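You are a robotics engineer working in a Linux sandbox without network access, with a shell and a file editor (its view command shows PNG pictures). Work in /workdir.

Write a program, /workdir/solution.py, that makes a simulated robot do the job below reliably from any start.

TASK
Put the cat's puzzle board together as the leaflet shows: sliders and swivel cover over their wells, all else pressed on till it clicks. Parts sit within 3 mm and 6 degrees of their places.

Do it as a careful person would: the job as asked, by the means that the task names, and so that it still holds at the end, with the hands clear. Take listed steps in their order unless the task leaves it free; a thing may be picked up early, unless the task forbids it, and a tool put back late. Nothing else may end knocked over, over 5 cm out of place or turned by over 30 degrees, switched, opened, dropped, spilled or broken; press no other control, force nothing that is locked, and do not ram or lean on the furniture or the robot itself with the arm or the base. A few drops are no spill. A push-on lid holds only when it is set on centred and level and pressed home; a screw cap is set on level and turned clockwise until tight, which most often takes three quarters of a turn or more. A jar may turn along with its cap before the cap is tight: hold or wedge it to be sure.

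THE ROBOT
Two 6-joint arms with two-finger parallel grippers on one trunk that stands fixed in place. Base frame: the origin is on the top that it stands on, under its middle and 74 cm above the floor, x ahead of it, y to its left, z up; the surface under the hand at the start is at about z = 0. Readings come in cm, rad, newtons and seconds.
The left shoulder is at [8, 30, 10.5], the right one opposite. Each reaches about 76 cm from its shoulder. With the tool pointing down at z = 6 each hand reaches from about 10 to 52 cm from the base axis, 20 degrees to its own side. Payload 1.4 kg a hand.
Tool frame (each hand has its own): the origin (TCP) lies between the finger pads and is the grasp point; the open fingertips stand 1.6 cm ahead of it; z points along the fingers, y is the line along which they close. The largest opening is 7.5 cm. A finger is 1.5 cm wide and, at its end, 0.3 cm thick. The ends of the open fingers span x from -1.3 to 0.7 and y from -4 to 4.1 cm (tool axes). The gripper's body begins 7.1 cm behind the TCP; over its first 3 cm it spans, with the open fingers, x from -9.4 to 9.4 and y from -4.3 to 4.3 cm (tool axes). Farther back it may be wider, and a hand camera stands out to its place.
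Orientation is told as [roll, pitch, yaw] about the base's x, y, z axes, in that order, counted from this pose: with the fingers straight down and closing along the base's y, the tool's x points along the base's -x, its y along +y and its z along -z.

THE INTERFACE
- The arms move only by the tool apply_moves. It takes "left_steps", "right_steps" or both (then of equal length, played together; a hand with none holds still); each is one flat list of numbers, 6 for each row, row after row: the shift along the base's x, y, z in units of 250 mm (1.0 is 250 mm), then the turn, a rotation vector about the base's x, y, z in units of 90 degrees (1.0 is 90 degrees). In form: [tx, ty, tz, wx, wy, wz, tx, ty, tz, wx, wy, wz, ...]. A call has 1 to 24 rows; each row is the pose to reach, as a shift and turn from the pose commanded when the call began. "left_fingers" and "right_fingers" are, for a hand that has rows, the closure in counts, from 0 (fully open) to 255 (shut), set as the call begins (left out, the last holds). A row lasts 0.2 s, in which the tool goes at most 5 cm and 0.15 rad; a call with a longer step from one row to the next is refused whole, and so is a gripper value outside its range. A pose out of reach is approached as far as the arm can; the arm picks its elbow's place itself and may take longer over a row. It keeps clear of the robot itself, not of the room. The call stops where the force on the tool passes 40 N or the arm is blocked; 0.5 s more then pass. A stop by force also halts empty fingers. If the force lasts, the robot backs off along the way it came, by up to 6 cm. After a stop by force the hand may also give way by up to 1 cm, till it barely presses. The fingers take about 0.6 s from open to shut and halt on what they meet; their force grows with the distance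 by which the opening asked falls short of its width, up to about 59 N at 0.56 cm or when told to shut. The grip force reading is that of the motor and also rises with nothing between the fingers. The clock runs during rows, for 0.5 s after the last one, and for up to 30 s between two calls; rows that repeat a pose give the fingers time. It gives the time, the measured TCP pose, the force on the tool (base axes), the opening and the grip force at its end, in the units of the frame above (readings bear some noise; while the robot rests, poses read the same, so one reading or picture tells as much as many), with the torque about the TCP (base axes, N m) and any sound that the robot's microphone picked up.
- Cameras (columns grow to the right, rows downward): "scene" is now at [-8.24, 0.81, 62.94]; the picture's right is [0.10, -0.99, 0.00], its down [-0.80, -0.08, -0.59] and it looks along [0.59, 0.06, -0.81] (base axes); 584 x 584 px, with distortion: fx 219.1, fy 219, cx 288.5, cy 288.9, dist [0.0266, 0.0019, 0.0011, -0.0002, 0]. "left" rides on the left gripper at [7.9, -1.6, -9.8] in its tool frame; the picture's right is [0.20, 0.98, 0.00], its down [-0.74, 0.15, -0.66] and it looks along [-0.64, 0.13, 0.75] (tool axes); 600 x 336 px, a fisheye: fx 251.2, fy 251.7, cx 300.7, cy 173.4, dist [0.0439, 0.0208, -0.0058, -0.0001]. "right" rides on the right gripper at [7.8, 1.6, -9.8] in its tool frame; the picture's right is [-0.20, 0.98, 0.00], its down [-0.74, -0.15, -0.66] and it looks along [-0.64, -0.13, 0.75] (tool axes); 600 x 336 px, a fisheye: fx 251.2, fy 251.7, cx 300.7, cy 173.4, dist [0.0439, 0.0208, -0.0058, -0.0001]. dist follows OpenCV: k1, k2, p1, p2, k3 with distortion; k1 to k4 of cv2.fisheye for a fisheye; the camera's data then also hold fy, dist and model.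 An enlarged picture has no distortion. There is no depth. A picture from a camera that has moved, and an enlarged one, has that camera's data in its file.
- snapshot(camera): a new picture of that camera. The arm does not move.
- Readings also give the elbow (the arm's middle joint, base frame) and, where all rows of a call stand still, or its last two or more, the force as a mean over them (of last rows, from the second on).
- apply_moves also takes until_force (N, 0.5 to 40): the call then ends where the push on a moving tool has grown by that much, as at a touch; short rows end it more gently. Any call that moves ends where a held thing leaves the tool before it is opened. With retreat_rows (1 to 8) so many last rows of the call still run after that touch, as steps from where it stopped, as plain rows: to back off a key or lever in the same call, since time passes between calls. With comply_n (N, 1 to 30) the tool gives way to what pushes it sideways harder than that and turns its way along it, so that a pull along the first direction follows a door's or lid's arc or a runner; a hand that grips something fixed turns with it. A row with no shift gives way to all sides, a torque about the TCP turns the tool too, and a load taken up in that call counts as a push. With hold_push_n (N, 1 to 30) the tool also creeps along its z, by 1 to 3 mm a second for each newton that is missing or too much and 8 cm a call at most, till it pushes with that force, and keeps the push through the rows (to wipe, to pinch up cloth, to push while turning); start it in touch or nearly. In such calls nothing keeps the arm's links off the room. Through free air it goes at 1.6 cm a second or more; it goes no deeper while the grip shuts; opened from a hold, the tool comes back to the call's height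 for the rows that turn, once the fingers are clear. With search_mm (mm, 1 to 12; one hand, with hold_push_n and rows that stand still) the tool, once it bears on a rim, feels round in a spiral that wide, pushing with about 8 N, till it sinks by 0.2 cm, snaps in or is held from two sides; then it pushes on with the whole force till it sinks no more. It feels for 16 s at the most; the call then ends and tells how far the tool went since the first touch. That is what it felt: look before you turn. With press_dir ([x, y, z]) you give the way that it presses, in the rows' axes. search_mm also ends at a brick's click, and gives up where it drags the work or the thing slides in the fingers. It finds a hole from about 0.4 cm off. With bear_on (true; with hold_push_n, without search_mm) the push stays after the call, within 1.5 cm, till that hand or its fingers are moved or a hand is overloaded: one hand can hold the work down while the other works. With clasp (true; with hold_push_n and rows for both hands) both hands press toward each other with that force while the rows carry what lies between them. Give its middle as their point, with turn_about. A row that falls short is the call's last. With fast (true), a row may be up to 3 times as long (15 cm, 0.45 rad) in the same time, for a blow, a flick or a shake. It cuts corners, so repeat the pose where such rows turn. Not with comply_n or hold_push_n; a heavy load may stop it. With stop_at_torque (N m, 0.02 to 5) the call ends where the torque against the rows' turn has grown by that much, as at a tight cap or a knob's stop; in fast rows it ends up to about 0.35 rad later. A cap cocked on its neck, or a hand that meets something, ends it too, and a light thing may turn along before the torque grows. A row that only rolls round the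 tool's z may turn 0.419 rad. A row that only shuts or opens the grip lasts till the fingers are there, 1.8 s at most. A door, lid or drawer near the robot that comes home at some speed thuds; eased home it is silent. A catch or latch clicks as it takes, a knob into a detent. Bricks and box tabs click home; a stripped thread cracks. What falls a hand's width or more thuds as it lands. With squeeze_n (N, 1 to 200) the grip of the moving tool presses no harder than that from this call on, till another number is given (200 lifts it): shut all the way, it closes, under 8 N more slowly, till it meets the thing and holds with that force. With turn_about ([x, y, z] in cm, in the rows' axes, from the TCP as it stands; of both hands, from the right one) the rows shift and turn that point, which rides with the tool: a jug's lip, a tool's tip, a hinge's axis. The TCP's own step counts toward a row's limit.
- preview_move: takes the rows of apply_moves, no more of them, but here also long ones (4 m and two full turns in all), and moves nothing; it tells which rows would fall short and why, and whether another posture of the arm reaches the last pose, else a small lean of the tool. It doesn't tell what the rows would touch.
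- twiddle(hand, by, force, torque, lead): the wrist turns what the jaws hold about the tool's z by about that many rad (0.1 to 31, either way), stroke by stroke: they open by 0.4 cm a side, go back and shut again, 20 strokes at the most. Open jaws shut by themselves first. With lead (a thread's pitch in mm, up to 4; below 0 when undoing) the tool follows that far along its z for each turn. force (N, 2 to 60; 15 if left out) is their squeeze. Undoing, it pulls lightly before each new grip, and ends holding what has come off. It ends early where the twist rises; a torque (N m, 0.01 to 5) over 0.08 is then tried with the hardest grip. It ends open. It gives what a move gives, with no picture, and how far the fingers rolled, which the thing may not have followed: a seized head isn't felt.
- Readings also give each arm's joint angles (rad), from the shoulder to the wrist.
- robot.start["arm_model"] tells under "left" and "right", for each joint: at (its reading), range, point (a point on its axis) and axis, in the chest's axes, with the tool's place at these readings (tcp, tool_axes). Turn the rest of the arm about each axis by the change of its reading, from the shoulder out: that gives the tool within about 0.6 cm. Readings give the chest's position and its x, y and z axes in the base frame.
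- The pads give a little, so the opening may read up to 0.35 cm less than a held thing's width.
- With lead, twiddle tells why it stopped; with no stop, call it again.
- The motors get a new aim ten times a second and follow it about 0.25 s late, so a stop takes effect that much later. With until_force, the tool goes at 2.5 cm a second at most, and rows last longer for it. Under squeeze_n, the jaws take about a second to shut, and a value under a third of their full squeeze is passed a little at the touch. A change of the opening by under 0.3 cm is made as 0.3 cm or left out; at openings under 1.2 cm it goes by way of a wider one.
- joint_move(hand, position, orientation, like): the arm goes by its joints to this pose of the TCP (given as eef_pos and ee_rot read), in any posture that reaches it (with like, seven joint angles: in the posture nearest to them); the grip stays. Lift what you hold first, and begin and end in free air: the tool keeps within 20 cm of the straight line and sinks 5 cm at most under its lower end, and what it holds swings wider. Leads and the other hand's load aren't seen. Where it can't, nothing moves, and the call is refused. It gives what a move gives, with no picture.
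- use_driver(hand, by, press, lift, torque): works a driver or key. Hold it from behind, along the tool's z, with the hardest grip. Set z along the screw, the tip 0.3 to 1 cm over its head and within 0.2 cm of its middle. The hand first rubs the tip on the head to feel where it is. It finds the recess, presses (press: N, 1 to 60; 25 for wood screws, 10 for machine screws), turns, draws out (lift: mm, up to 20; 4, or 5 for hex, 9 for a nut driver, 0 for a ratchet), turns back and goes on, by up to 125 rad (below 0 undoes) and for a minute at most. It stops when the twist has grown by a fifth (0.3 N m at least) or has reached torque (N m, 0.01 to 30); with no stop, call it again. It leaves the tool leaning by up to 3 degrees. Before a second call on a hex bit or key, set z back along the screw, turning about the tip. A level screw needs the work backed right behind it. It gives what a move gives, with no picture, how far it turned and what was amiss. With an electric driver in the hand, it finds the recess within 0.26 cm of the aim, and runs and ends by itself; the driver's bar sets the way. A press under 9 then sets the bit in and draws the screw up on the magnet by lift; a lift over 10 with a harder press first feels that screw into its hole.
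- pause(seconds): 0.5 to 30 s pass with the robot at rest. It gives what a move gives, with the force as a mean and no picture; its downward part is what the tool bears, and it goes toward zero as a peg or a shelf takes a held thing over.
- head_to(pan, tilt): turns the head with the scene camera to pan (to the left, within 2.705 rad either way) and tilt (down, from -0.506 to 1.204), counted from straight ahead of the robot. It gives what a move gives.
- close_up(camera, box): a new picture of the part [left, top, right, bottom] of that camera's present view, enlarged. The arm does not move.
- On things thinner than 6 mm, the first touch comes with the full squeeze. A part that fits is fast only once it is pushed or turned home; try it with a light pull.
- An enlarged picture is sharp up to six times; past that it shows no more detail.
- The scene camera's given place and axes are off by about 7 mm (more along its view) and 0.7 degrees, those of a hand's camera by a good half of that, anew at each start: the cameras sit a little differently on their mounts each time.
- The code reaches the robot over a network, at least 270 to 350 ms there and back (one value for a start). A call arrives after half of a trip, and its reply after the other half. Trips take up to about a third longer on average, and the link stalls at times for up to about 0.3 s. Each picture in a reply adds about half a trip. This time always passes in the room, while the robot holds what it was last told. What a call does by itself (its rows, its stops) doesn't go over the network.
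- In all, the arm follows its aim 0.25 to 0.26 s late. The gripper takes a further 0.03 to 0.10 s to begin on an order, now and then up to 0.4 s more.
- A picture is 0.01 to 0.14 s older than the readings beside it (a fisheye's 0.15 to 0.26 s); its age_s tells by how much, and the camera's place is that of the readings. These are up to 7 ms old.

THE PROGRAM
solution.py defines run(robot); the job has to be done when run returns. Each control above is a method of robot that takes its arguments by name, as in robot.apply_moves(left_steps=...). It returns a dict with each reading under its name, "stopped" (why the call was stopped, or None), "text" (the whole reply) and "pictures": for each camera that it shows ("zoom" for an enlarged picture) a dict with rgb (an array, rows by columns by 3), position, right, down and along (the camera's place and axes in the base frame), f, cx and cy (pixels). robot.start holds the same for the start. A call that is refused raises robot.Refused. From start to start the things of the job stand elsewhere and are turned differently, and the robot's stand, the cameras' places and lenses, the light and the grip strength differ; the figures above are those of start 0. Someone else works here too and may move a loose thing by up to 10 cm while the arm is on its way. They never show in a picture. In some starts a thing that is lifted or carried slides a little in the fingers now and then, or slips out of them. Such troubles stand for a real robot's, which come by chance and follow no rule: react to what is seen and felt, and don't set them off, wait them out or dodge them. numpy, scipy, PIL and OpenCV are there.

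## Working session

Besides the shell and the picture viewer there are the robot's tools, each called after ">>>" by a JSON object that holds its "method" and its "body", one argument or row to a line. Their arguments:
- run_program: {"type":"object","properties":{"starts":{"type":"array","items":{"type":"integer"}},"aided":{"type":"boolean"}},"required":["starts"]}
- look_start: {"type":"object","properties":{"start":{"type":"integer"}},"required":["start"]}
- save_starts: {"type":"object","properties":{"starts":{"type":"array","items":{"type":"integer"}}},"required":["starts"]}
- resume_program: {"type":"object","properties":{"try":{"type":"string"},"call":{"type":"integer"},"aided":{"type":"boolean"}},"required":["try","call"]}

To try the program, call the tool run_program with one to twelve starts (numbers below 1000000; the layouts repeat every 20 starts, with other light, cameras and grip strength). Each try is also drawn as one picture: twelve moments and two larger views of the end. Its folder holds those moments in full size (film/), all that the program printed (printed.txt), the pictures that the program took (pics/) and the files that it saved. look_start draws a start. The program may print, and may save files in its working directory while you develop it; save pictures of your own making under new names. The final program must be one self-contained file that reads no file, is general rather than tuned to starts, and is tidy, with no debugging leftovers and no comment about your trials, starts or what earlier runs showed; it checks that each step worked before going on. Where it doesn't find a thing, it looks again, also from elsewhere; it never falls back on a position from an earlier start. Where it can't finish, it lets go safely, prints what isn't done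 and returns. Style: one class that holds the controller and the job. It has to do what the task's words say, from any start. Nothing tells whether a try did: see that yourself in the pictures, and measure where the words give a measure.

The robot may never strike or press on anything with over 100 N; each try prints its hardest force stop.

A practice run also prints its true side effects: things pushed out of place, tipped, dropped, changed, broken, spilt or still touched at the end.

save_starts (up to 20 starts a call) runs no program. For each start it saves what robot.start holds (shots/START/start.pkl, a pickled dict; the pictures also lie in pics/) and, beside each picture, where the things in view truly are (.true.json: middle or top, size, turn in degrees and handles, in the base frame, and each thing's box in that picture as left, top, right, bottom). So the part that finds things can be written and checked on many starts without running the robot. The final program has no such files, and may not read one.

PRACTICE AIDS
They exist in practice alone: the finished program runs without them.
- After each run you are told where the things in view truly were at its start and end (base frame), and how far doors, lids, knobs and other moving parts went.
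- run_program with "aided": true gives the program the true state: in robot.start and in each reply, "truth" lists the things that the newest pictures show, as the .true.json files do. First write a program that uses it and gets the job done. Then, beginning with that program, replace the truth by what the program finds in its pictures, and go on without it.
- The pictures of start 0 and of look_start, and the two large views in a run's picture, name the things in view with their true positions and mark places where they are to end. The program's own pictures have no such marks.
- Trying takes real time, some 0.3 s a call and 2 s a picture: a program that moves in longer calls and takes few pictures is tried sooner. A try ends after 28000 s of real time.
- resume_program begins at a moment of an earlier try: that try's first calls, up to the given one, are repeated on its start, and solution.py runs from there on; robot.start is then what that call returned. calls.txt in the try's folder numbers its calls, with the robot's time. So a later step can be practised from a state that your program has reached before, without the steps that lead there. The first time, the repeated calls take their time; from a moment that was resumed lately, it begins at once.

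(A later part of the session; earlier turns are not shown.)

View /workdir/v/a.png

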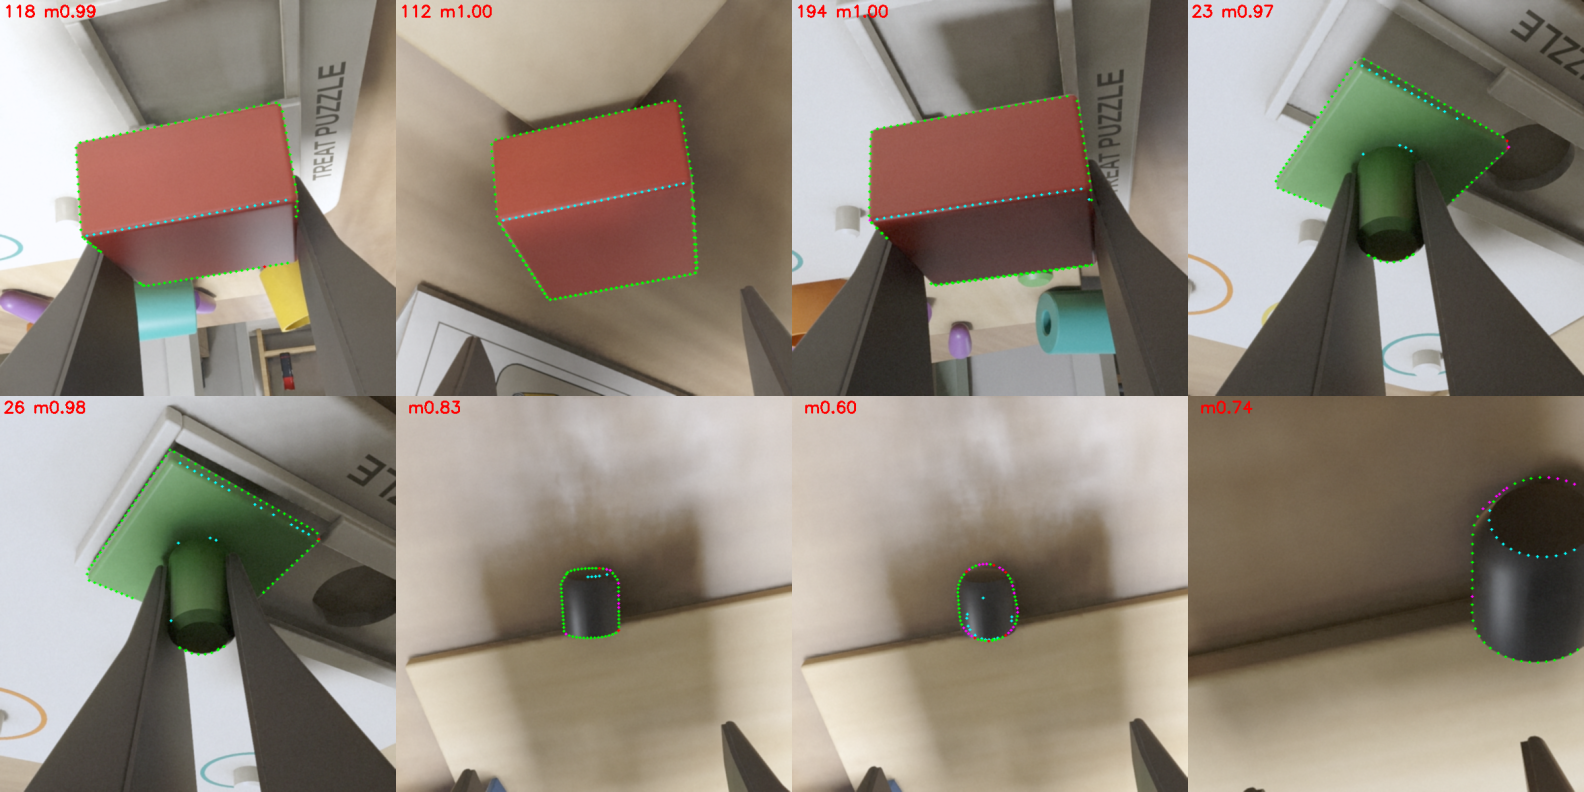

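```bash
cd /workdir; ls; wc -l src/*; cat build.sh
```

```text
PB.pkl
PF.pkl
SH.pkl
V6.pkl
__pycache__
ba0.py
ba1.pkl
ba1.py
ba2.py
ba3.py
ba4.py
build.sh
cal0.py
dims.py
e1.py
e2.py
e3.py
e4.py
e5.py
exp_head.py
fin.py
kin.py
lab.py
lg
lk.py
mont.py
off.py
pics
runs
rv.py
shots
solution.py
src
start0
survey.py
sv.py
sv2.py
t1.py
t2.py
t3.py
t4.py
t5.py
t6.py
t7.py
train.py
v
vis0.py
x1.py
  217 src/a_geom.py
  122 src/b_shapes.py
  225 src/c_vis.py
   65 src/d_arm.py
  198 src/e_find.py
  716 src/f_job.py
   41 src/z_dev.py
 1584 total
#!/bin/bash
# ./build.sh        -> development solution.py;   ./build.sh final -> final one
cd /workdir
if [ "$1" = final ]; then cat src/[a-f]_*.py | grep -v '#D$' | python3 -c "import sys,re;print(re.sub(r'\n{4,}','\n\n\n',sys.stdin.read()),end='')" > solution.py
else cat src/[a-f]_*.py src/z_dev.py > solution.py; fi
python3 -m py_compile solution.py && wc -l solution.py
```

```bash
cd /workdir; cat src/a_geom.py src/b_shapes.py
```

```text
"""Puts the cat's puzzle board together, in the order of its leaflet.

Every part, the base and the fingers have a small solid model, which is fitted to the edges in
the pictures. The base doubles as a calibration target for the arms and the cameras.
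Lengths are in cm, poses are 4 x 4 matrices, and a twist is [shift, rotation vector].
"""
from types import SimpleNamespace as Record

import cv2
import numpy as np
from scipy.optimize import least_squares
from scipy.spatial import ConvexHull
from scipy.spatial.transform import Rotation

# ---------------------------------------------------------------- poses

X, Y, Z = np.eye(3)
DOWN = np.diag([-1.0, 1.0, -1.0])
DEG = np.pi / 180


def unit(v):
    return v / (np.linalg.norm(v, axis=-1, keepdims=True) + 1e-12)


def turn(vector):
    return Rotation.from_rotvec(vector).as_matrix()


def about(axis, angles):
    """Rotations by the angles about a coordinate axis."""
    K = np.cross(np.eye(3), axis)
    angles = np.asarray(angles, float)[..., None, None]
    return np.eye(3) + np.sin(angles) * K + (1 - np.cos(angles)) * (K @ K)


def turn_of(R):
    return Rotation.from_matrix(R).as_rotvec()


def pose(R=np.eye(3), p=(0, 0, 0)):
    R, p = np.asarray(R, float), np.asarray(p, float)
    T = np.zeros(np.broadcast_shapes(R.shape[:-2], p.shape[:-1]) + (4, 4))
    T[..., :3, :3], T[..., :3, 3], T[..., 3, 3] = R, p, 1
    return T


def shift(p):
    return pose(p=p)


def inv(T):
    return np.linalg.inv(T)


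def apply(T, points):
    return np.asarray(points, float) @ np.swapaxes(T[..., :3, :3], -1, -2) + T[..., None, :3, 3]


def moved(T, twist):
    """T shifted and turned about its own origin, along the outer frame's axes."""
    twist = np.asarray(twist, float)
    return pose(turn(twist[..., 3:]) @ T[..., :3, :3], T[..., :3, 3] + twist[..., :3])


def twist_to(A, B):
    return np.concatenate([B[..., :3, 3] - A[..., :3, 3],
                           turn_of(B[..., :3, :3] @ np.swapaxes(A[..., :3, :3], -1, -2))], -1)


def angle(a, b):
    return np.arccos(np.clip(unit(a) @ unit(b), -1, 1))


def swing(a, b):
    """The least rotation that takes direction a to direction b."""
    return turn(unit(np.cross(a, b)) * angle(a, b))


def spread(shifts, degrees):
    return np.diag(np.r_[np.ones(3) * shifts, np.ones(3) * np.asarray(degrees) * DEG] ** 2)


def recast(R, cov):
    """A twist's covariance along other axes."""
    both = np.kron(np.eye(2), R)
    return both @ cov @ both.T


# ---------------------------------------------------------------- solid models

# Kinds of edge. Firm: the outline, a printed ring, a dark hole. Faint: a step in the shading that
# is darker inside, lighter inside, or either.
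RIM, RING, HOLE, DARK, LIGHT, CREASE = range(6)


def circle(radius, z=0.0, at=(0, 0), n=32):
    a = np.arange(n) * 2 * np.pi / n
    return np.c_[at[0] + radius * np.cos(a), at[1] + radius * np.sin(a), np.full(n, z)]


def lathe(profile, at=(0, 0), n=32):
    return np.vstack([circle(r, z, at, n) for r, z in profile])


def oblong(x0, x1, y0, y1, z):
    return np.array([[x0, y0, z], [x1, y0, z], [x1, y1, z], [x0, y1, z]], float)


def box(x0, x1, y0, y1, z0, z1):
    return np.vstack([oblong(x0, x1, y0, y1, z0), oblong(x0, x1, y0, y1, z1)])


def rounded(corners, radius):
    """A box with its edges rounded."""
    outward = np.sign(corners - corners.mean(0))[:, None]
    return (corners[:, None] + radius * outward * (unit(box(0, 1, 0, 1, 0, 1)[1:]) - 1)).reshape(-1, 3)


def solid(pieces, loops=(), colour=None, seam=None, floor=-np.inf):
    """A union of convex pieces (point clouds), with closed lines (points, kind) drawn on it.

    seam is the kind of edge that one piece makes before another; edges under floor lie in shadow.
    """
    clouds = list(pieces) + [points for points, _ in loops]
    ends = np.cumsum([len(c) for c in clouds])
    spans = [np.arange(e - len(c), e) for e, c in zip(ends, clouds)]
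    points = np.vstack(clouds)
    middle = (points.min(0) + points.max(0)) / 2
    return Record(points=points, middle=middle, colour=colour, seam=seam, floor=floor, pieces=spans[:len(pieces)],
                  radius=np.linalg.norm(points - middle, axis=1).max(),
                  planes=[np.unique(ConvexHull(p).equations.round(4), axis=0) for p in pieces],
                  loops=[(span, kind) for span, (_, kind) in zip(spans[len(pieces):], loops)])


def blocked(shape, eye, points, grow=0.0):
    """Which of the sight lines from the eye to the points pass through the solid."""
    rays = points - eye
    hit = np.zeros(len(points), bool)
    for span, planes in zip(shape.pieces, shape.planes):
        cloud = shape.points[span]
        centre = cloud.mean(0)
        reach = np.linalg.norm(cloud - centre, axis=1).max() + 2 * abs(grow)
        near = np.flatnonzero(~hit & (np.linalg.norm(np.cross(unit(rays), centre - eye), axis=1) < reach))
        rate = rays[near] @ planes[:, :3].T
        cross = (grow - planes[:, :3] @ eye - planes[:, 3]) / np.where(rate == 0, 1e-12, rate)
        enter = np.where(rate < 0, cross, 0).max(1, initial=0)
        hit[near] = enter < np.where(rate >= 0, cross, 1).min(1, initial=1)
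    return hit


def distance(shape, points, limit=3.0):
    """How far the points are outside the solid, up to a limit (a little less than that off its corners)."""
    flat = points.reshape(-1, 3)
    far = np.full(len(flat), float(limit))

    def within(cloud, which):
        return which[((flat[which] > cloud.min(0) - limit) & (flat[which] < cloud.max(0) + limit)).all(1)]

    close = within(shape.points, np.arange(len(flat)))
    for span, planes in zip(shape.pieces, shape.planes):
        near = within(shape.points[span], close)
        far[near] = np.minimum(far[near], (flat[near] @ planes[:, :3].T + planes[:, 3]).max(1))
    return far.reshape(points.shape[:-1])


def skin(shape, step):
    """The solid's corners and further points on its surface, about a step apart."""
    cloud = []
    for span in shape.pieces:
        for a, b, c in shape.points[span][ConvexHull(shape.points[span]).simplices]:
            n = int(np.linalg.norm([b - a, c - a, c - b], axis=1).max() / step) + 1
            i, j = np.triu_indices(n + 1)
            cloud.append(a + np.outer(j / n, b - a) + np.outer(i / n, c - b))
    corners = np.vstack([shape.points[span] for span in shape.pieces])
    cloud = np.vstack([corners] + cloud)
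    cells = np.r_[np.round(corners / step * 2.5) + 0.5, np.round(cloud[len(corners):] / step)]
    return cloud[np.unique(cells, axis=0, return_index=True)[1]]


def contour(shape, eye, step):
    """Points on the edges that are seen from the eye, about a step apart."""
    V, segments = shape.points, []
    for span, planes in zip(shape.pieces, shape.planes):
        normal = planes[np.argmax(planes[:, :3] @ eye + planes[:, 3]), :3]
        side = unit(np.cross(normal, [0.53, 0.71, 0.46]))
        local = (V[span] - eye) @ np.c_[side, np.cross(normal, side), -normal]
        hull = span[cv2.convexHull(np.float32(local[:, :2] / local[:, 2:]), returnPoints=False).ravel()]
        segments.append((hull, RIM, V[span].mean(0)))
    segments = [(span, kind, V[span].mean(0)) for span, kind in shape.loops] + segments
    i = np.concatenate([s for s, _, _ in segments])
    j = np.concatenate([np.roll(s, -1) for s, _, _ in segments])
    kind = np.concatenate([np.full(len(s), k) for s, k, _ in segments])
    inner = np.vstack([np.tile(c, (len(s), 1)) for s, _, c in segments])
    once = np.sort(np.unique(((V[i] + V[j]) * 50).round(), axis=0, return_index=True)[1])
    i, j, kind, inner = i[once], j[once], kind[once], inner[once]
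    length = np.linalg.norm(np.cross(V[j] - V[i], unit(V[i] - eye)), axis=1) + 1e-9
    run = np.cumsum(length)
    marks = np.arange(step / 2, run[-1], step)
    k = np.searchsorted(run, marks)
    i, j, kind, back = i[k], j[k], kind[k], ((run[k] - marks) / length[k])[:, None]
    P = V[i] * back + V[j] * (1 - back)
    out = unit(np.cross(P - eye, V[j] - V[i]))
    out *= np.where(np.sum(out * (P - inner[k]), 1) < 0, -1, 1)[:, None]
    backed = [blocked(shape, eye, eye + 3 * (P + side * out - eye)) for side in (0.04, -0.04)]
    out[backed[0] & ~backed[1]] *= -1
    seen = ~blocked(shape, eye, P - 0.05 * unit(P - eye), -0.015) & (P[:, 2] > shape.floor)
    seams = (kind == RIM) & backed[0] & backed[1]
    kind[backed[0] != backed[1]] = RIM
    if shape.seam is None:
        seen &= ~seams
    else:
        kind[seams] = shape.seam
    return Record(P=P[seen], out=out[seen], along=unit(V[j] - V[i])[seen], kind=kind[seen],
                  source=(i[seen], j[seen], back[seen]))




# ---------------------------------------------------------------- the things

BOARD_TOP, BASE_TOP, TRACK, BAY = 0.8, 1.8, -6.8, -0.85
WELLS, PIN, FRAME = ((-12.8, TRACK), (-6.8, TRACK), (9.2, -7.2)), (13.8, -7.2), (11.7, 5.2)
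POT_STUDS = [(u, 7.2) for u in (-12.5, -5.5, 1.5)]
PEG_STUDS = [(u, 0.4) for u in (-9.0, -2.0, 5.0)]


def base_shape():
    """The base, about the middle of its top face: x runs to the robot's right, y away from it."""
    corner = np.sign(circle(1, n=24) + np.roll(circle(1, n=24), -1, 0)) * [14.5, 9, 0]
    slab = np.vstack([np.vstack([corner + circle(2.5 - d, z, n=24), corner + np.roll(circle(2.5 - d, z, n=24), -1, 0)])
                      for d, z in ((0.17, 0), (0.05, -0.05), (0, -0.17), (0, -BASE_TOP))])
    track = [box(-15.97, 1.87, 2.27, 2.64, 0, 0.55), box(-15.97, -3.19, 1.76, 2.64, 0.55, 0.8)]
    track += [b * [1, -1, 1] for b in track] + [box(x, x + 0.37, -2.64, 2.64, 0, 0.55) for x in (-15.97, 1.5)]
    frame = [box(2.88, 3.16, -4.11, 4.11, 0, 0.55), box(-3.16, 3.16, 3.83, 4.11, 0, 0.55)]
    frame += [b * [-1, -1, 1] for b in frame]
    walls = [b + [0, TRACK, 0] for b in track] + [b + [*FRAME, 0] for b in frame]
    studs = [lathe([(r, 0), (r, h - 0.12), (r - 0.12, h)], at, 20)
             for r, h, places in ((0.79, 1.05, POT_STUDS), (0.48, 1.16, PEG_STUDS), (0.38, 2.2, [PIN])) for at in places]
    loops = [(b[4:], LIGHT) for b in walls] + [(circle(2.47, 0, at, 48), RING) for at in POT_STUDS]
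    return solid([slab] + walls + studs, loops + [(circle(1.58, 0, at), HOLE) for at in WELLS], "white", DARK, -0.4)


def knob(z, at=(0, 0)):
    return lathe([(0.8, z), (0.8, 2.74), (0.54, 3.0)], at)


def slider_shape():
    plate = box(-2.2, 2.2, -2.2, 2.2, 0, 0.31)
    return solid([plate, knob(0.31)], [(plate[4:], LIGHT), (circle(0.8, 2.74), LIGHT)], "green", DARK)


def cover_shape():
    top, at = np.vstack([circle(2.28, 0.45, (-4.6, 0), 48), circle(1.05, 0.45)]), (-4.6, 0)
    return solid([np.vstack([top, top * [1, 1, 0]]), knob(0.45, at), lathe([(1.05, 0.45), (1.05, 1.16)])],
                 [(circle(0.43, 1.16), HOLE), (circle(1.05, 1.16), LIGHT), (circle(0.8, 2.74, at), LIGHT)],
                 "yellow", DARK)


def block_shape():
    return solid([rounded(box(-2.2, 2.2, -2.2, 2.2, 0, 2.2), 0.15)], [(oblong(-2.15, 2.15, -2.15, 2.15, 2.15), CREASE)], "red")


def tunnel_shape():
    arch = [np.vstack([[r, 0], circle(r)[:17, :2] + [0, 2.6], [-r, 0]]) for r in (2.8, 2.45)]
    staves = [np.vstack([arch[0][a:b + 1], arch[1][[a, b]]]) for a, b in zip((0, 1, 5, 9, 13, 17), (1, 5, 9, 13, 17, 18))]
    return solid([np.vstack([np.insert(s, 1, y, 1) for y in (-3.75, 3.75)]) for s in staves], [], "blue")


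def pot_shape(colour, height):
    return solid([lathe([(2.05, 0), (2.13, 0.08), (2.33, height)], n=48)],
                 [(circle(2.33, height, n=48), LIGHT), (circle(2.08, height, n=48), HOLE), (circle(0.85), HOLE)], colour)


def peg_shape():
    return solid([lathe([(1.02, 0), (0.73, 4.5), (0.53, 4.95), (0.13, 5.2)])], [(circle(0.54), HOLE)], "purple")


def cap_shape():
    return solid([lathe([(1.04, 0), (1.04, 1.67), (0.8, 2.0)])], [(circle(0.43), DARK), (circle(0.8, 2.0), CREASE)], "black")


def finger_shape(opening, whole=True):
    """Both fingers in the tool's frame, whole or as far back as their outline is simple."""
    cuts = [oblong(-0.55, 0.65, 0, 0.27, 1.6), oblong(-2.6, 0.62, 0.04, 0.7, -0.85),
            oblong(-6.1, 0.69, 0.32, 2.09, -4.5), oblong(-7.5, 0.7, 0.35, 2.9, -7.1)][:3 + whole]
    return solid([(np.vstack(pair) + [0, opening / 2, 0]) * [1, side, 1]
                  for side in (-1, 1) for pair in zip(cuts, cuts[1:])], [], "dark")


BASE = base_shape()
BOARD = solid([box(-12, 12, -10, 10, -BOARD_TOP, 0)], [], "wood")
LEAFLET = solid([np.vstack([oblong(0, 19.3, -21, 21, 0), oblong(9.6, 9.7, -21, 21, 26.5)])], [], "white")
WELL = solid([lathe([(1.7, -0.1), (1.7, 0)], n=16)])
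POST = solid([lathe([(5, 0), (5, 14)], n=12), lathe([(3, 14), (3, 60)], n=12)])
PALM = solid([box(-9.4, 0.7, -4.3, 4.3, -10.1, -7.1), lathe([(3.6, -10.1), (3.6, -20)], (-4.35, 0), 12)])
PAD = np.array([0, 0, 0.7])
LEANS = np.array([0, 10, 20, 28, 35, 41, 47, 60, 75, 90, 110, 130]) * DEG


def kind_of(name, shape, order, point, width, rests, entry, crown=None, spins=(0,)):
    """A kind of part.

    order: in how many ways it fits, turned about its z (0: in any).
    point, width: where it is gripped, and how wide it is there.
    rests: what may point down, other than its underside, when it lies on a level top.
    entry: how far above its seat it first meets the base.
    crown: for pressing it home: the fingers' opening, the height at which they bear, and whether it is flat there.
    spins: the headings of the fingers that give different holds.
    Its grasps are tool poses in its own frame, by hold (rows) and by like-looking turn (columns).
    """
    R = (about(Z, np.multiply(spins, DEG))[:, None] @ DOWN @ about(Y, np.union1d(LEANS, -LEANS))).reshape(-1, 3, 3)
    turns = pose(about(Z, np.linspace(0, 2 * np.pi, order or 24, endpoint=False)))
    return Record(name=name, shape=shape, order=order, point=np.array(point, float), width=width, entry=entry,
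                  crown=crown, rests=[swing(np.array(down, float), -Z) for down in [-Z, *rests]], skin=skin(shape, 0.7),
                  turns=turns, grasps=turns @ pose(R, point - R @ PAD)[:, None])


UP = (0.001, 0, 1)
SLIDER = kind_of("slider", slider_shape(), 4, (0, 0, 1.9), 1.6, [(0.87, 0, 0.5)], 0.8, spins=range(0, 90, 15))
BLOCK = kind_of("stop block", block_shape(), 4, (0, 0, 1.7), 4.4, [X], 0.8, (0, 2.2, True))
COVER = kind_of("swivel cover", cover_shape(), 1, (-4.6, 0, 2.0), 1.6, [(0.3, 0.75, 0.6), (0.3, -0.75, 0.6)], 2.2,
                spins=range(0, 360, 15))
CAP = kind_of("pin cap", cap_shape(), 0, (0, 0, 1.2), 2.08, [X, UP], 1.0, (0, 2.0, True))
TUNNEL = kind_of("tunnel", tunnel_shape(), 2, (0, 0, 2.3), 5.6, [X, Y, UP], 0.55, (0, 5.4, True))
POTS = [kind_of(f"{colour} pot", pot_shape(colour, height), 0, (0, 0, height - 1.3), 4.55, [(1, 0, -0.035), UP], 1.05,
                (4.1, height, True))
        for colour, height in (("teal", 6.0), ("yellow", 4.7), ("orange", 3.4))]
PEG = kind_of("peg", peg_shape(), 0, (0, 0, 2.9), 1.7, [(1, 0, 0.065)], 1.16, (0, 5.2, False))


def leaflet_steps():
    """The leaflet's steps: the part, where it is put in and where it ends, in the base's frame."""
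    def step(kind, at, z=0.0, end=None):
        return Record(kind=kind, seat=shift([*at, z]), end=shift([*(end or at), z]), done=False, clicks=bool(kind.crown))

    return ([step(SLIDER, (BAY, TRACK), end=well) for well in WELLS[:2]]
            + [step(BLOCK, (BAY, TRACK)), step(COVER, PIN), step(CAP, PIN, 1.2), step(TUNNEL, FRAME)]
            + [step(pot, stud) for pot, stud in zip(POTS, POT_STUDS)] + [step(PEG, stud) for stud in PEG_STUDS])
```

```bash
cd /workdir; cat src/c_vis.py | cut -c1-220
```

```text
# ---------------------------------------------------------------- pictures

# Typical white-balanced colours of the parts, from shaded to lit, and of what lies around them.
PALETTE = {
    "green": [(58, 94, 33), (98, 119, 63), (136, 186, 113), (149, 198, 123)],
    "teal": [(11, 40, 35), (48, 64, 49), (65, 136, 129), (104, 160, 151)],
    "blue": [(35, 37, 48), (82, 89, 118), (72, 107, 158), (112, 168, 245)],
    "purple": [(25, 10, 23), (73, 47, 63), (129, 92, 144), (156, 123, 160)],
    "red": [(135, 55, 39), (192, 87, 74), (171, 104, 78)],
    "orange": [(97, 31, 3), (136, 59, 17), (159, 86, 30), (227, 145, 68)],
    "yellow": [(87, 63, 17), (110, 74, 6), (161, 133, 35), (170, 148, 64), (279, 257, 145)],
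    "black": [(39, 28, 16), (50, 43, 35), (77, 72, 72)],
    "other": [(33, 24, 11), (33, 24, 29), (72, 52, 31), (144, 111, 87), (180, 144, 120), (182, 144, 120),
              (196, 157, 132), (215, 175, 154), (226, 184, 160), (230, 183, 160), (248, 210, 189), (255, 210, 189),
              (301, 262, 241), (322, 290, 272)],
}
COLOURS = [colour for colour in PALETTE if colour != "other"]


def tint(rgb):
    r, g, b = np.moveaxis(np.log(np.asarray(rgb, np.float32) + 8), -1, 0)
    return np.stack([9 * (r - g), 6 * (b - g), r + g + b], -1)


def colour_table():
    """For each colour, the chance that a pixel shows it, by the square roots of its values."""
    levels = np.arange(64) ** 2 / 15.5
    tints = tint(np.stack(np.meshgrid(levels, levels, levels, indexing="ij"), -1))
    near = np.array([np.logaddexp.reduce([-np.sum((tints - t) ** 2, -1) for t in tint(shades)])
                     for shades in PALETTE.values()])
    return dict(zip(PALETTE, np.exp(near - np.logaddexp.reduce(near))))


CHANCE = colour_table()


def chance(rgb, colour):
    cell = np.int32(np.sqrt(np.clip(rgb, 0, 255) * 15.5) + 0.5)
    return CHANCE[colour][cell[..., 0], cell[..., 1], cell[..., 2]]


def likeness(rgb, colour):
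    """How strongly white-balanced pixels show a colour; about 1 on a thing of that colour."""
    r, g, b = np.moveaxis(np.asarray(rgb, np.float32) + 4, -1, 0)
    if colour == "white":
        return 1 - 2.5 * np.abs(np.log(r / b))
    if colour == "wood":
        return 1 + 12 * np.log(g / r ** 0.6 / b ** 0.4) + 1.5 * np.log(g / 180)
    if colour == "dark":
        return 0.8 * np.log(220 / (r + 2 * np.maximum(r - b, 0) + np.abs(g - r)))
    if colour == "black":
        return 0.6 * np.log(220 / (np.maximum(r, g) + 2 * np.abs(r - b) + 8))
    gloom = np.clip((45 - np.maximum(np.maximum(r, g), b)) / 30, 0, 0.6)
    return np.maximum(chance(rgb, colour), gloom)


def view_of(picture, gain=1.0):
    """A picture, white-balanced by a gain, with its camera's lens and pose."""
    u, _, v = np.linalg.svd(np.column_stack([picture[axis] for axis in ("right", "down", "along")]))
    return Record(image=cv2.GaussianBlur(np.float32(picture["rgb"] * gain), (0, 0), 0.7),
                  T=pose(u @ v, picture["position"]), f=np.array([picture["f"], picture.get("fy", picture["f"])]),
                  centre=np.array([picture["cx"], picture["cy"]]), dist=picture.get("dist"), model=picture.get("model"))


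def project(view, C):
    """Pixels of points given in the camera's frame."""
    if view.model == "fisheye":
        r = np.hypot(C[..., 0], C[..., 1]) + 1e-9
        t = np.arctan2(r, C[..., 2])
        xy = C[..., :2] * (t * np.polyval([*view.dist[::-1], 1], np.minimum(t, 1.6) ** 2) / r)[..., None]
    else:
        xy = C[..., :2] / np.maximum(C[..., 2:], 0.1)
        if view.model:
            k1, k2, p1, p2, k3 = view.dist
            x, y = xy[..., 0], xy[..., 1]
            r = x * x + y * y
            gain = 1 + r * (k1 + r * (k2 + r * k3))
            xy = np.stack([x * gain + 2 * p1 * x * y + p2 * (r + 2 * x * x),
                           y * gain + 2 * p2 * x * y + p1 * (r + 2 * y * y)], -1)
    return xy * view.f + view.centre


def pixels(view, points):
    return project(view, apply(inv(view.T), points))


def sample(image, uv):
    flat = np.float32(uv).reshape(-1, 2)
    grid = np.resize(flat, (-(-len(flat) // 1024) or 1, 1024, 2))
    values = cv2.remap(image, grid, None, cv2.INTER_LINEAR, borderMode=cv2.BORDER_REPLICATE)
    return values.reshape(-1, *image.shape[2:])[:len(flat)].reshape(uv.shape[:-1] + image.shape[2:])


def in_sight(view, points, others, border=4):
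    """Which points lie in the picture, with none of the others (solid, pose, margin) before them."""
    C = apply(inv(view.T), points)
    uv = project(view, C)
    ok = (uv > border).all(1) & (uv < np.array(view.image.shape[1::-1]) - 1 - border).all(1)
    ok &= C[:, 2] > 0.45 * np.linalg.norm(C, axis=1)
    for shape, T, margin in others:
        back = inv(T)
        ok[ok] = ~blocked(shape, (back @ view.T)[:3, 3], apply(back, points[ok]), margin)
    return ok


def trace(view, shape, T, others, count):
    """The edges of a solid as the view shows them: pixels, normals and rates of change with the pose."""
    eye = (inv(T) @ view.T)[:3, 3]
    edge = contour(shape, eye, min(12 * shape.radius / count, 0.45))
    W = apply(T, edge.P)
    ok = in_sight(view, W, others)
    W, R = W[ok], T[:3, :3]
    uv = pixels(view, W)
    rate = np.stack([pixels(view, W + 0.01 * axis) - uv for axis in np.eye(3)], -1) / 0.01
    along = unit(np.einsum("nij,nj->ni", rate, edge.along[ok] @ R.T))
    out = np.einsum("nij,nj->ni", rate, edge.out[ok] @ R.T)
    normal = along[:, ::-1] * [1, -1]
    scale = np.sum(normal * out, 1)
    return Record(P=edge.P[ok], kind=edge.kind[ok], uv=uv, along=along, scale=np.abs(scale),
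                  normal=normal * np.sign(scale)[:, None], share=ok.mean() if len(ok) else 0.0,
                  rate=np.concatenate([rate, np.cross((W - T[:3, 3])[:, None], rate)], -1),
                  source=[s[ok] for s in edge.source])


def find_edges(view, edge, colour, reach):
    """For each traced point, the offset along its normal (pixels) and the strength of the edge there."""
    steps = np.arange(-int(2 * reach.max()) - 8, int(2 * reach.max()) + 9) / 2
    line = edge.uv[:, None] + steps[:, None] * edge.normal[:, None]
    apart = np.clip(np.median(edge.scale) / 25, 1, 2.5)
    rgb = sum(sample(view.image, line + k * apart * edge.along[:, None]) for k in (-1, 0, 1)) / 3

    def beside(a, n):
        return np.roll(a, -n, 1), np.roll(a, n, 1)

    level = rgb.mean(2) + 12
    outer, inner = beside(rgb, 1)
    slope = np.linalg.norm(outer - inner, axis=2)
    sharp = np.maximum(slope - 0.6 * np.minimum(*beside(slope, 6)) - 0.4, 0) / level
    strength = np.tanh(4 * sharp)
    outer, inner = beside(likeness(rgb, colour), 4)
    rim = np.maximum(np.tanh(3 * (inner - outer)) * np.clip(3 * inner, 0, 1),
                     0.4 * np.clip(1.7 - 1.7 * np.maximum(outer, outer - inner + 0.3), 0, 1)) * np.tanh(12 * sharp)
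    outer, inner = beside(level, 3)
    dark = strength * np.tanh(8 * (outer / inner - 1))
    ink = np.minimum(rgb[..., 0], rgb[..., 2])
    half = int(np.clip(0.2 * np.median(edge.scale), 3, 7))
    outer, inner = beside(ink, half)
    valley = outer + inner - 2 * ink
    ring = np.tanh(8 * (np.minimum(outer, inner) - ink) / level)
    kind = edge.kind[:, None]
    peak = np.where(kind == RING, valley, slope)
    score = np.choose(kind, [rim, ring, dark, dark, -dark, strength])
    after, before = beside(peak, 1)
    score = score * ((peak >= after) & (peak >= before) & (np.abs(steps) <= reach[:, None]))
    best = np.arange(len(score)), np.argmax(score * np.exp(-0.7 * (steps / reach[:, None]) ** 2), 1)
    bend = np.minimum(before[best] - 2 * peak[best] + after[best], -1e-6)
    return steps[best[1]] + np.clip((before[best] - after[best]) / bend / 4, -0.3, 0.3), score[best]


def rough_fit(view, shape, T, cov, others, rounds=5):
    """A random search, narrowed round by round, for the pose whose outline has the right colours."""
    rng = np.random.default_rng(0)
    like = np.clip(likeness(view.image, shape.colour), -0.5, 1)
    grey = np.log(view.image.mean(2) + 10)
    ink = np.log(view.image.max(2) + 10) - np.log(view.image.min(2) + 10)
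    ink = np.clip(8 * (ink - cv2.blur(ink, (13, 13))), 0, 1) * (grey > 4.2)
    start, wide = T, np.linalg.inv(cov)
    for _ in range(rounds):
        edge = trace(view, shape, T, others, 90)
        use = edge.kind <= HOLE
        if use.sum() < 8:
            break
        kind, normal = edge.kind[use], edge.normal[use]
        tries = rng.multivariate_normal(np.zeros(6), cov, 700)
        slide = np.einsum("nij,kj->kni", edge.rate[use], tries)
        gap = np.clip(0.5 * slide.std(0).mean(), 1.5, np.clip(0.5 * np.median(edge.scale), 2, 30))
        uv = edge.uv[use] + slide
        score = np.zeros(uv.shape[:2])
        for which, image, gain in ((RIM, like, 2), (HOLE, -grey, 4)):
            soft, k = cv2.GaussianBlur(image, (0, 0), gap / 2), kind == which
            score[:, k] = np.tanh(gain * (sample(soft, uv[:, k] - gap * normal[k])
                                          - sample(soft, uv[:, k] + gap * normal[k])))
        score[:, kind == RING] = 4 * sample(cv2.GaussianBlur(ink, (0, 0), gap / 2), uv[:, kind == RING])
        off = tries + twist_to(start, T)
        total = score.mean(1) - 0.004 * np.einsum("ki,ij,kj->k", off, wide, off)
        best = tries[np.argsort(-total)[:35]]
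        T, cov = moved(T, best.mean(0)), 1.3 * np.cov(best.T) + 0.03 * cov
    return T


def fit(view, shape, prior, cov, others=(), start=None, reach=0.4, count=200):
    """Fits a solid's pose to the view's edges, given a prior pose and its covariance.

    The result holds the pose T, its covariance, the information that the picture alone gave,
    the part of the visible outline that matches (match) and the part that is in sight (share).
    """
    T = prior if start is None else start
    held = np.linalg.inv(cov)
    result = Record(T=T, cov=cov, info=np.zeros((6, 6)), match=0.0, share=0.0)
    for stage, narrow in enumerate((1, 0.7, 0.45, 0.3, 0.2, 0.12, 0.12)):
        edge = trace(view, shape, T, others, count)
        firm = edge.kind <= HOLE
        if firm.sum() < 8:
            return result
        window = np.clip(reach * narrow * edge.scale, 2.0, 45)
        window[~firm] = np.minimum(window, np.maximum(1.5, 0.1 * edge.scale))[~firm]
        offset, strength = find_edges(view, edge, shape.colour, window)
        weight = strength * (strength > 0.15) * np.where(firm, 1, 0.5 * (stage > 1))
        noise = np.hypot(0.3, 0.012 * edge.scale)
        weight *= min(1, 10 * shape.radius / firm.sum()) / noise ** 2
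        J = np.einsum("ni,nij->nj", edge.normal, edge.rate)
        off, step = twist_to(prior, T), np.zeros(6)
        for _ in range(6):
            miss = offset - J @ step
            w = weight / (1 + (miss / np.maximum(1.5 * noise, 0.25 * window)) ** 2) ** 2
            info = J.T @ (J * w[:, None])
            step = np.linalg.solve(info + held, J.T @ (w * offset) - held @ off)
        T = moved(T, step)
        good = (np.abs(offset - J @ step) < 3 * noise) * np.clip(strength / 0.3, 0, 1)
        result = Record(T=T, cov=np.linalg.inv(info + held), info=info, share=edge.share,
                        miss=((offset - J @ step) / edge.scale)[firm & (strength > 0.3)], dbg=(edge.uv, firm, good, strength),  #D
                        match=good[firm].mean(), creases=good[~firm].sum() / max(len(good), 1))
    return result
```

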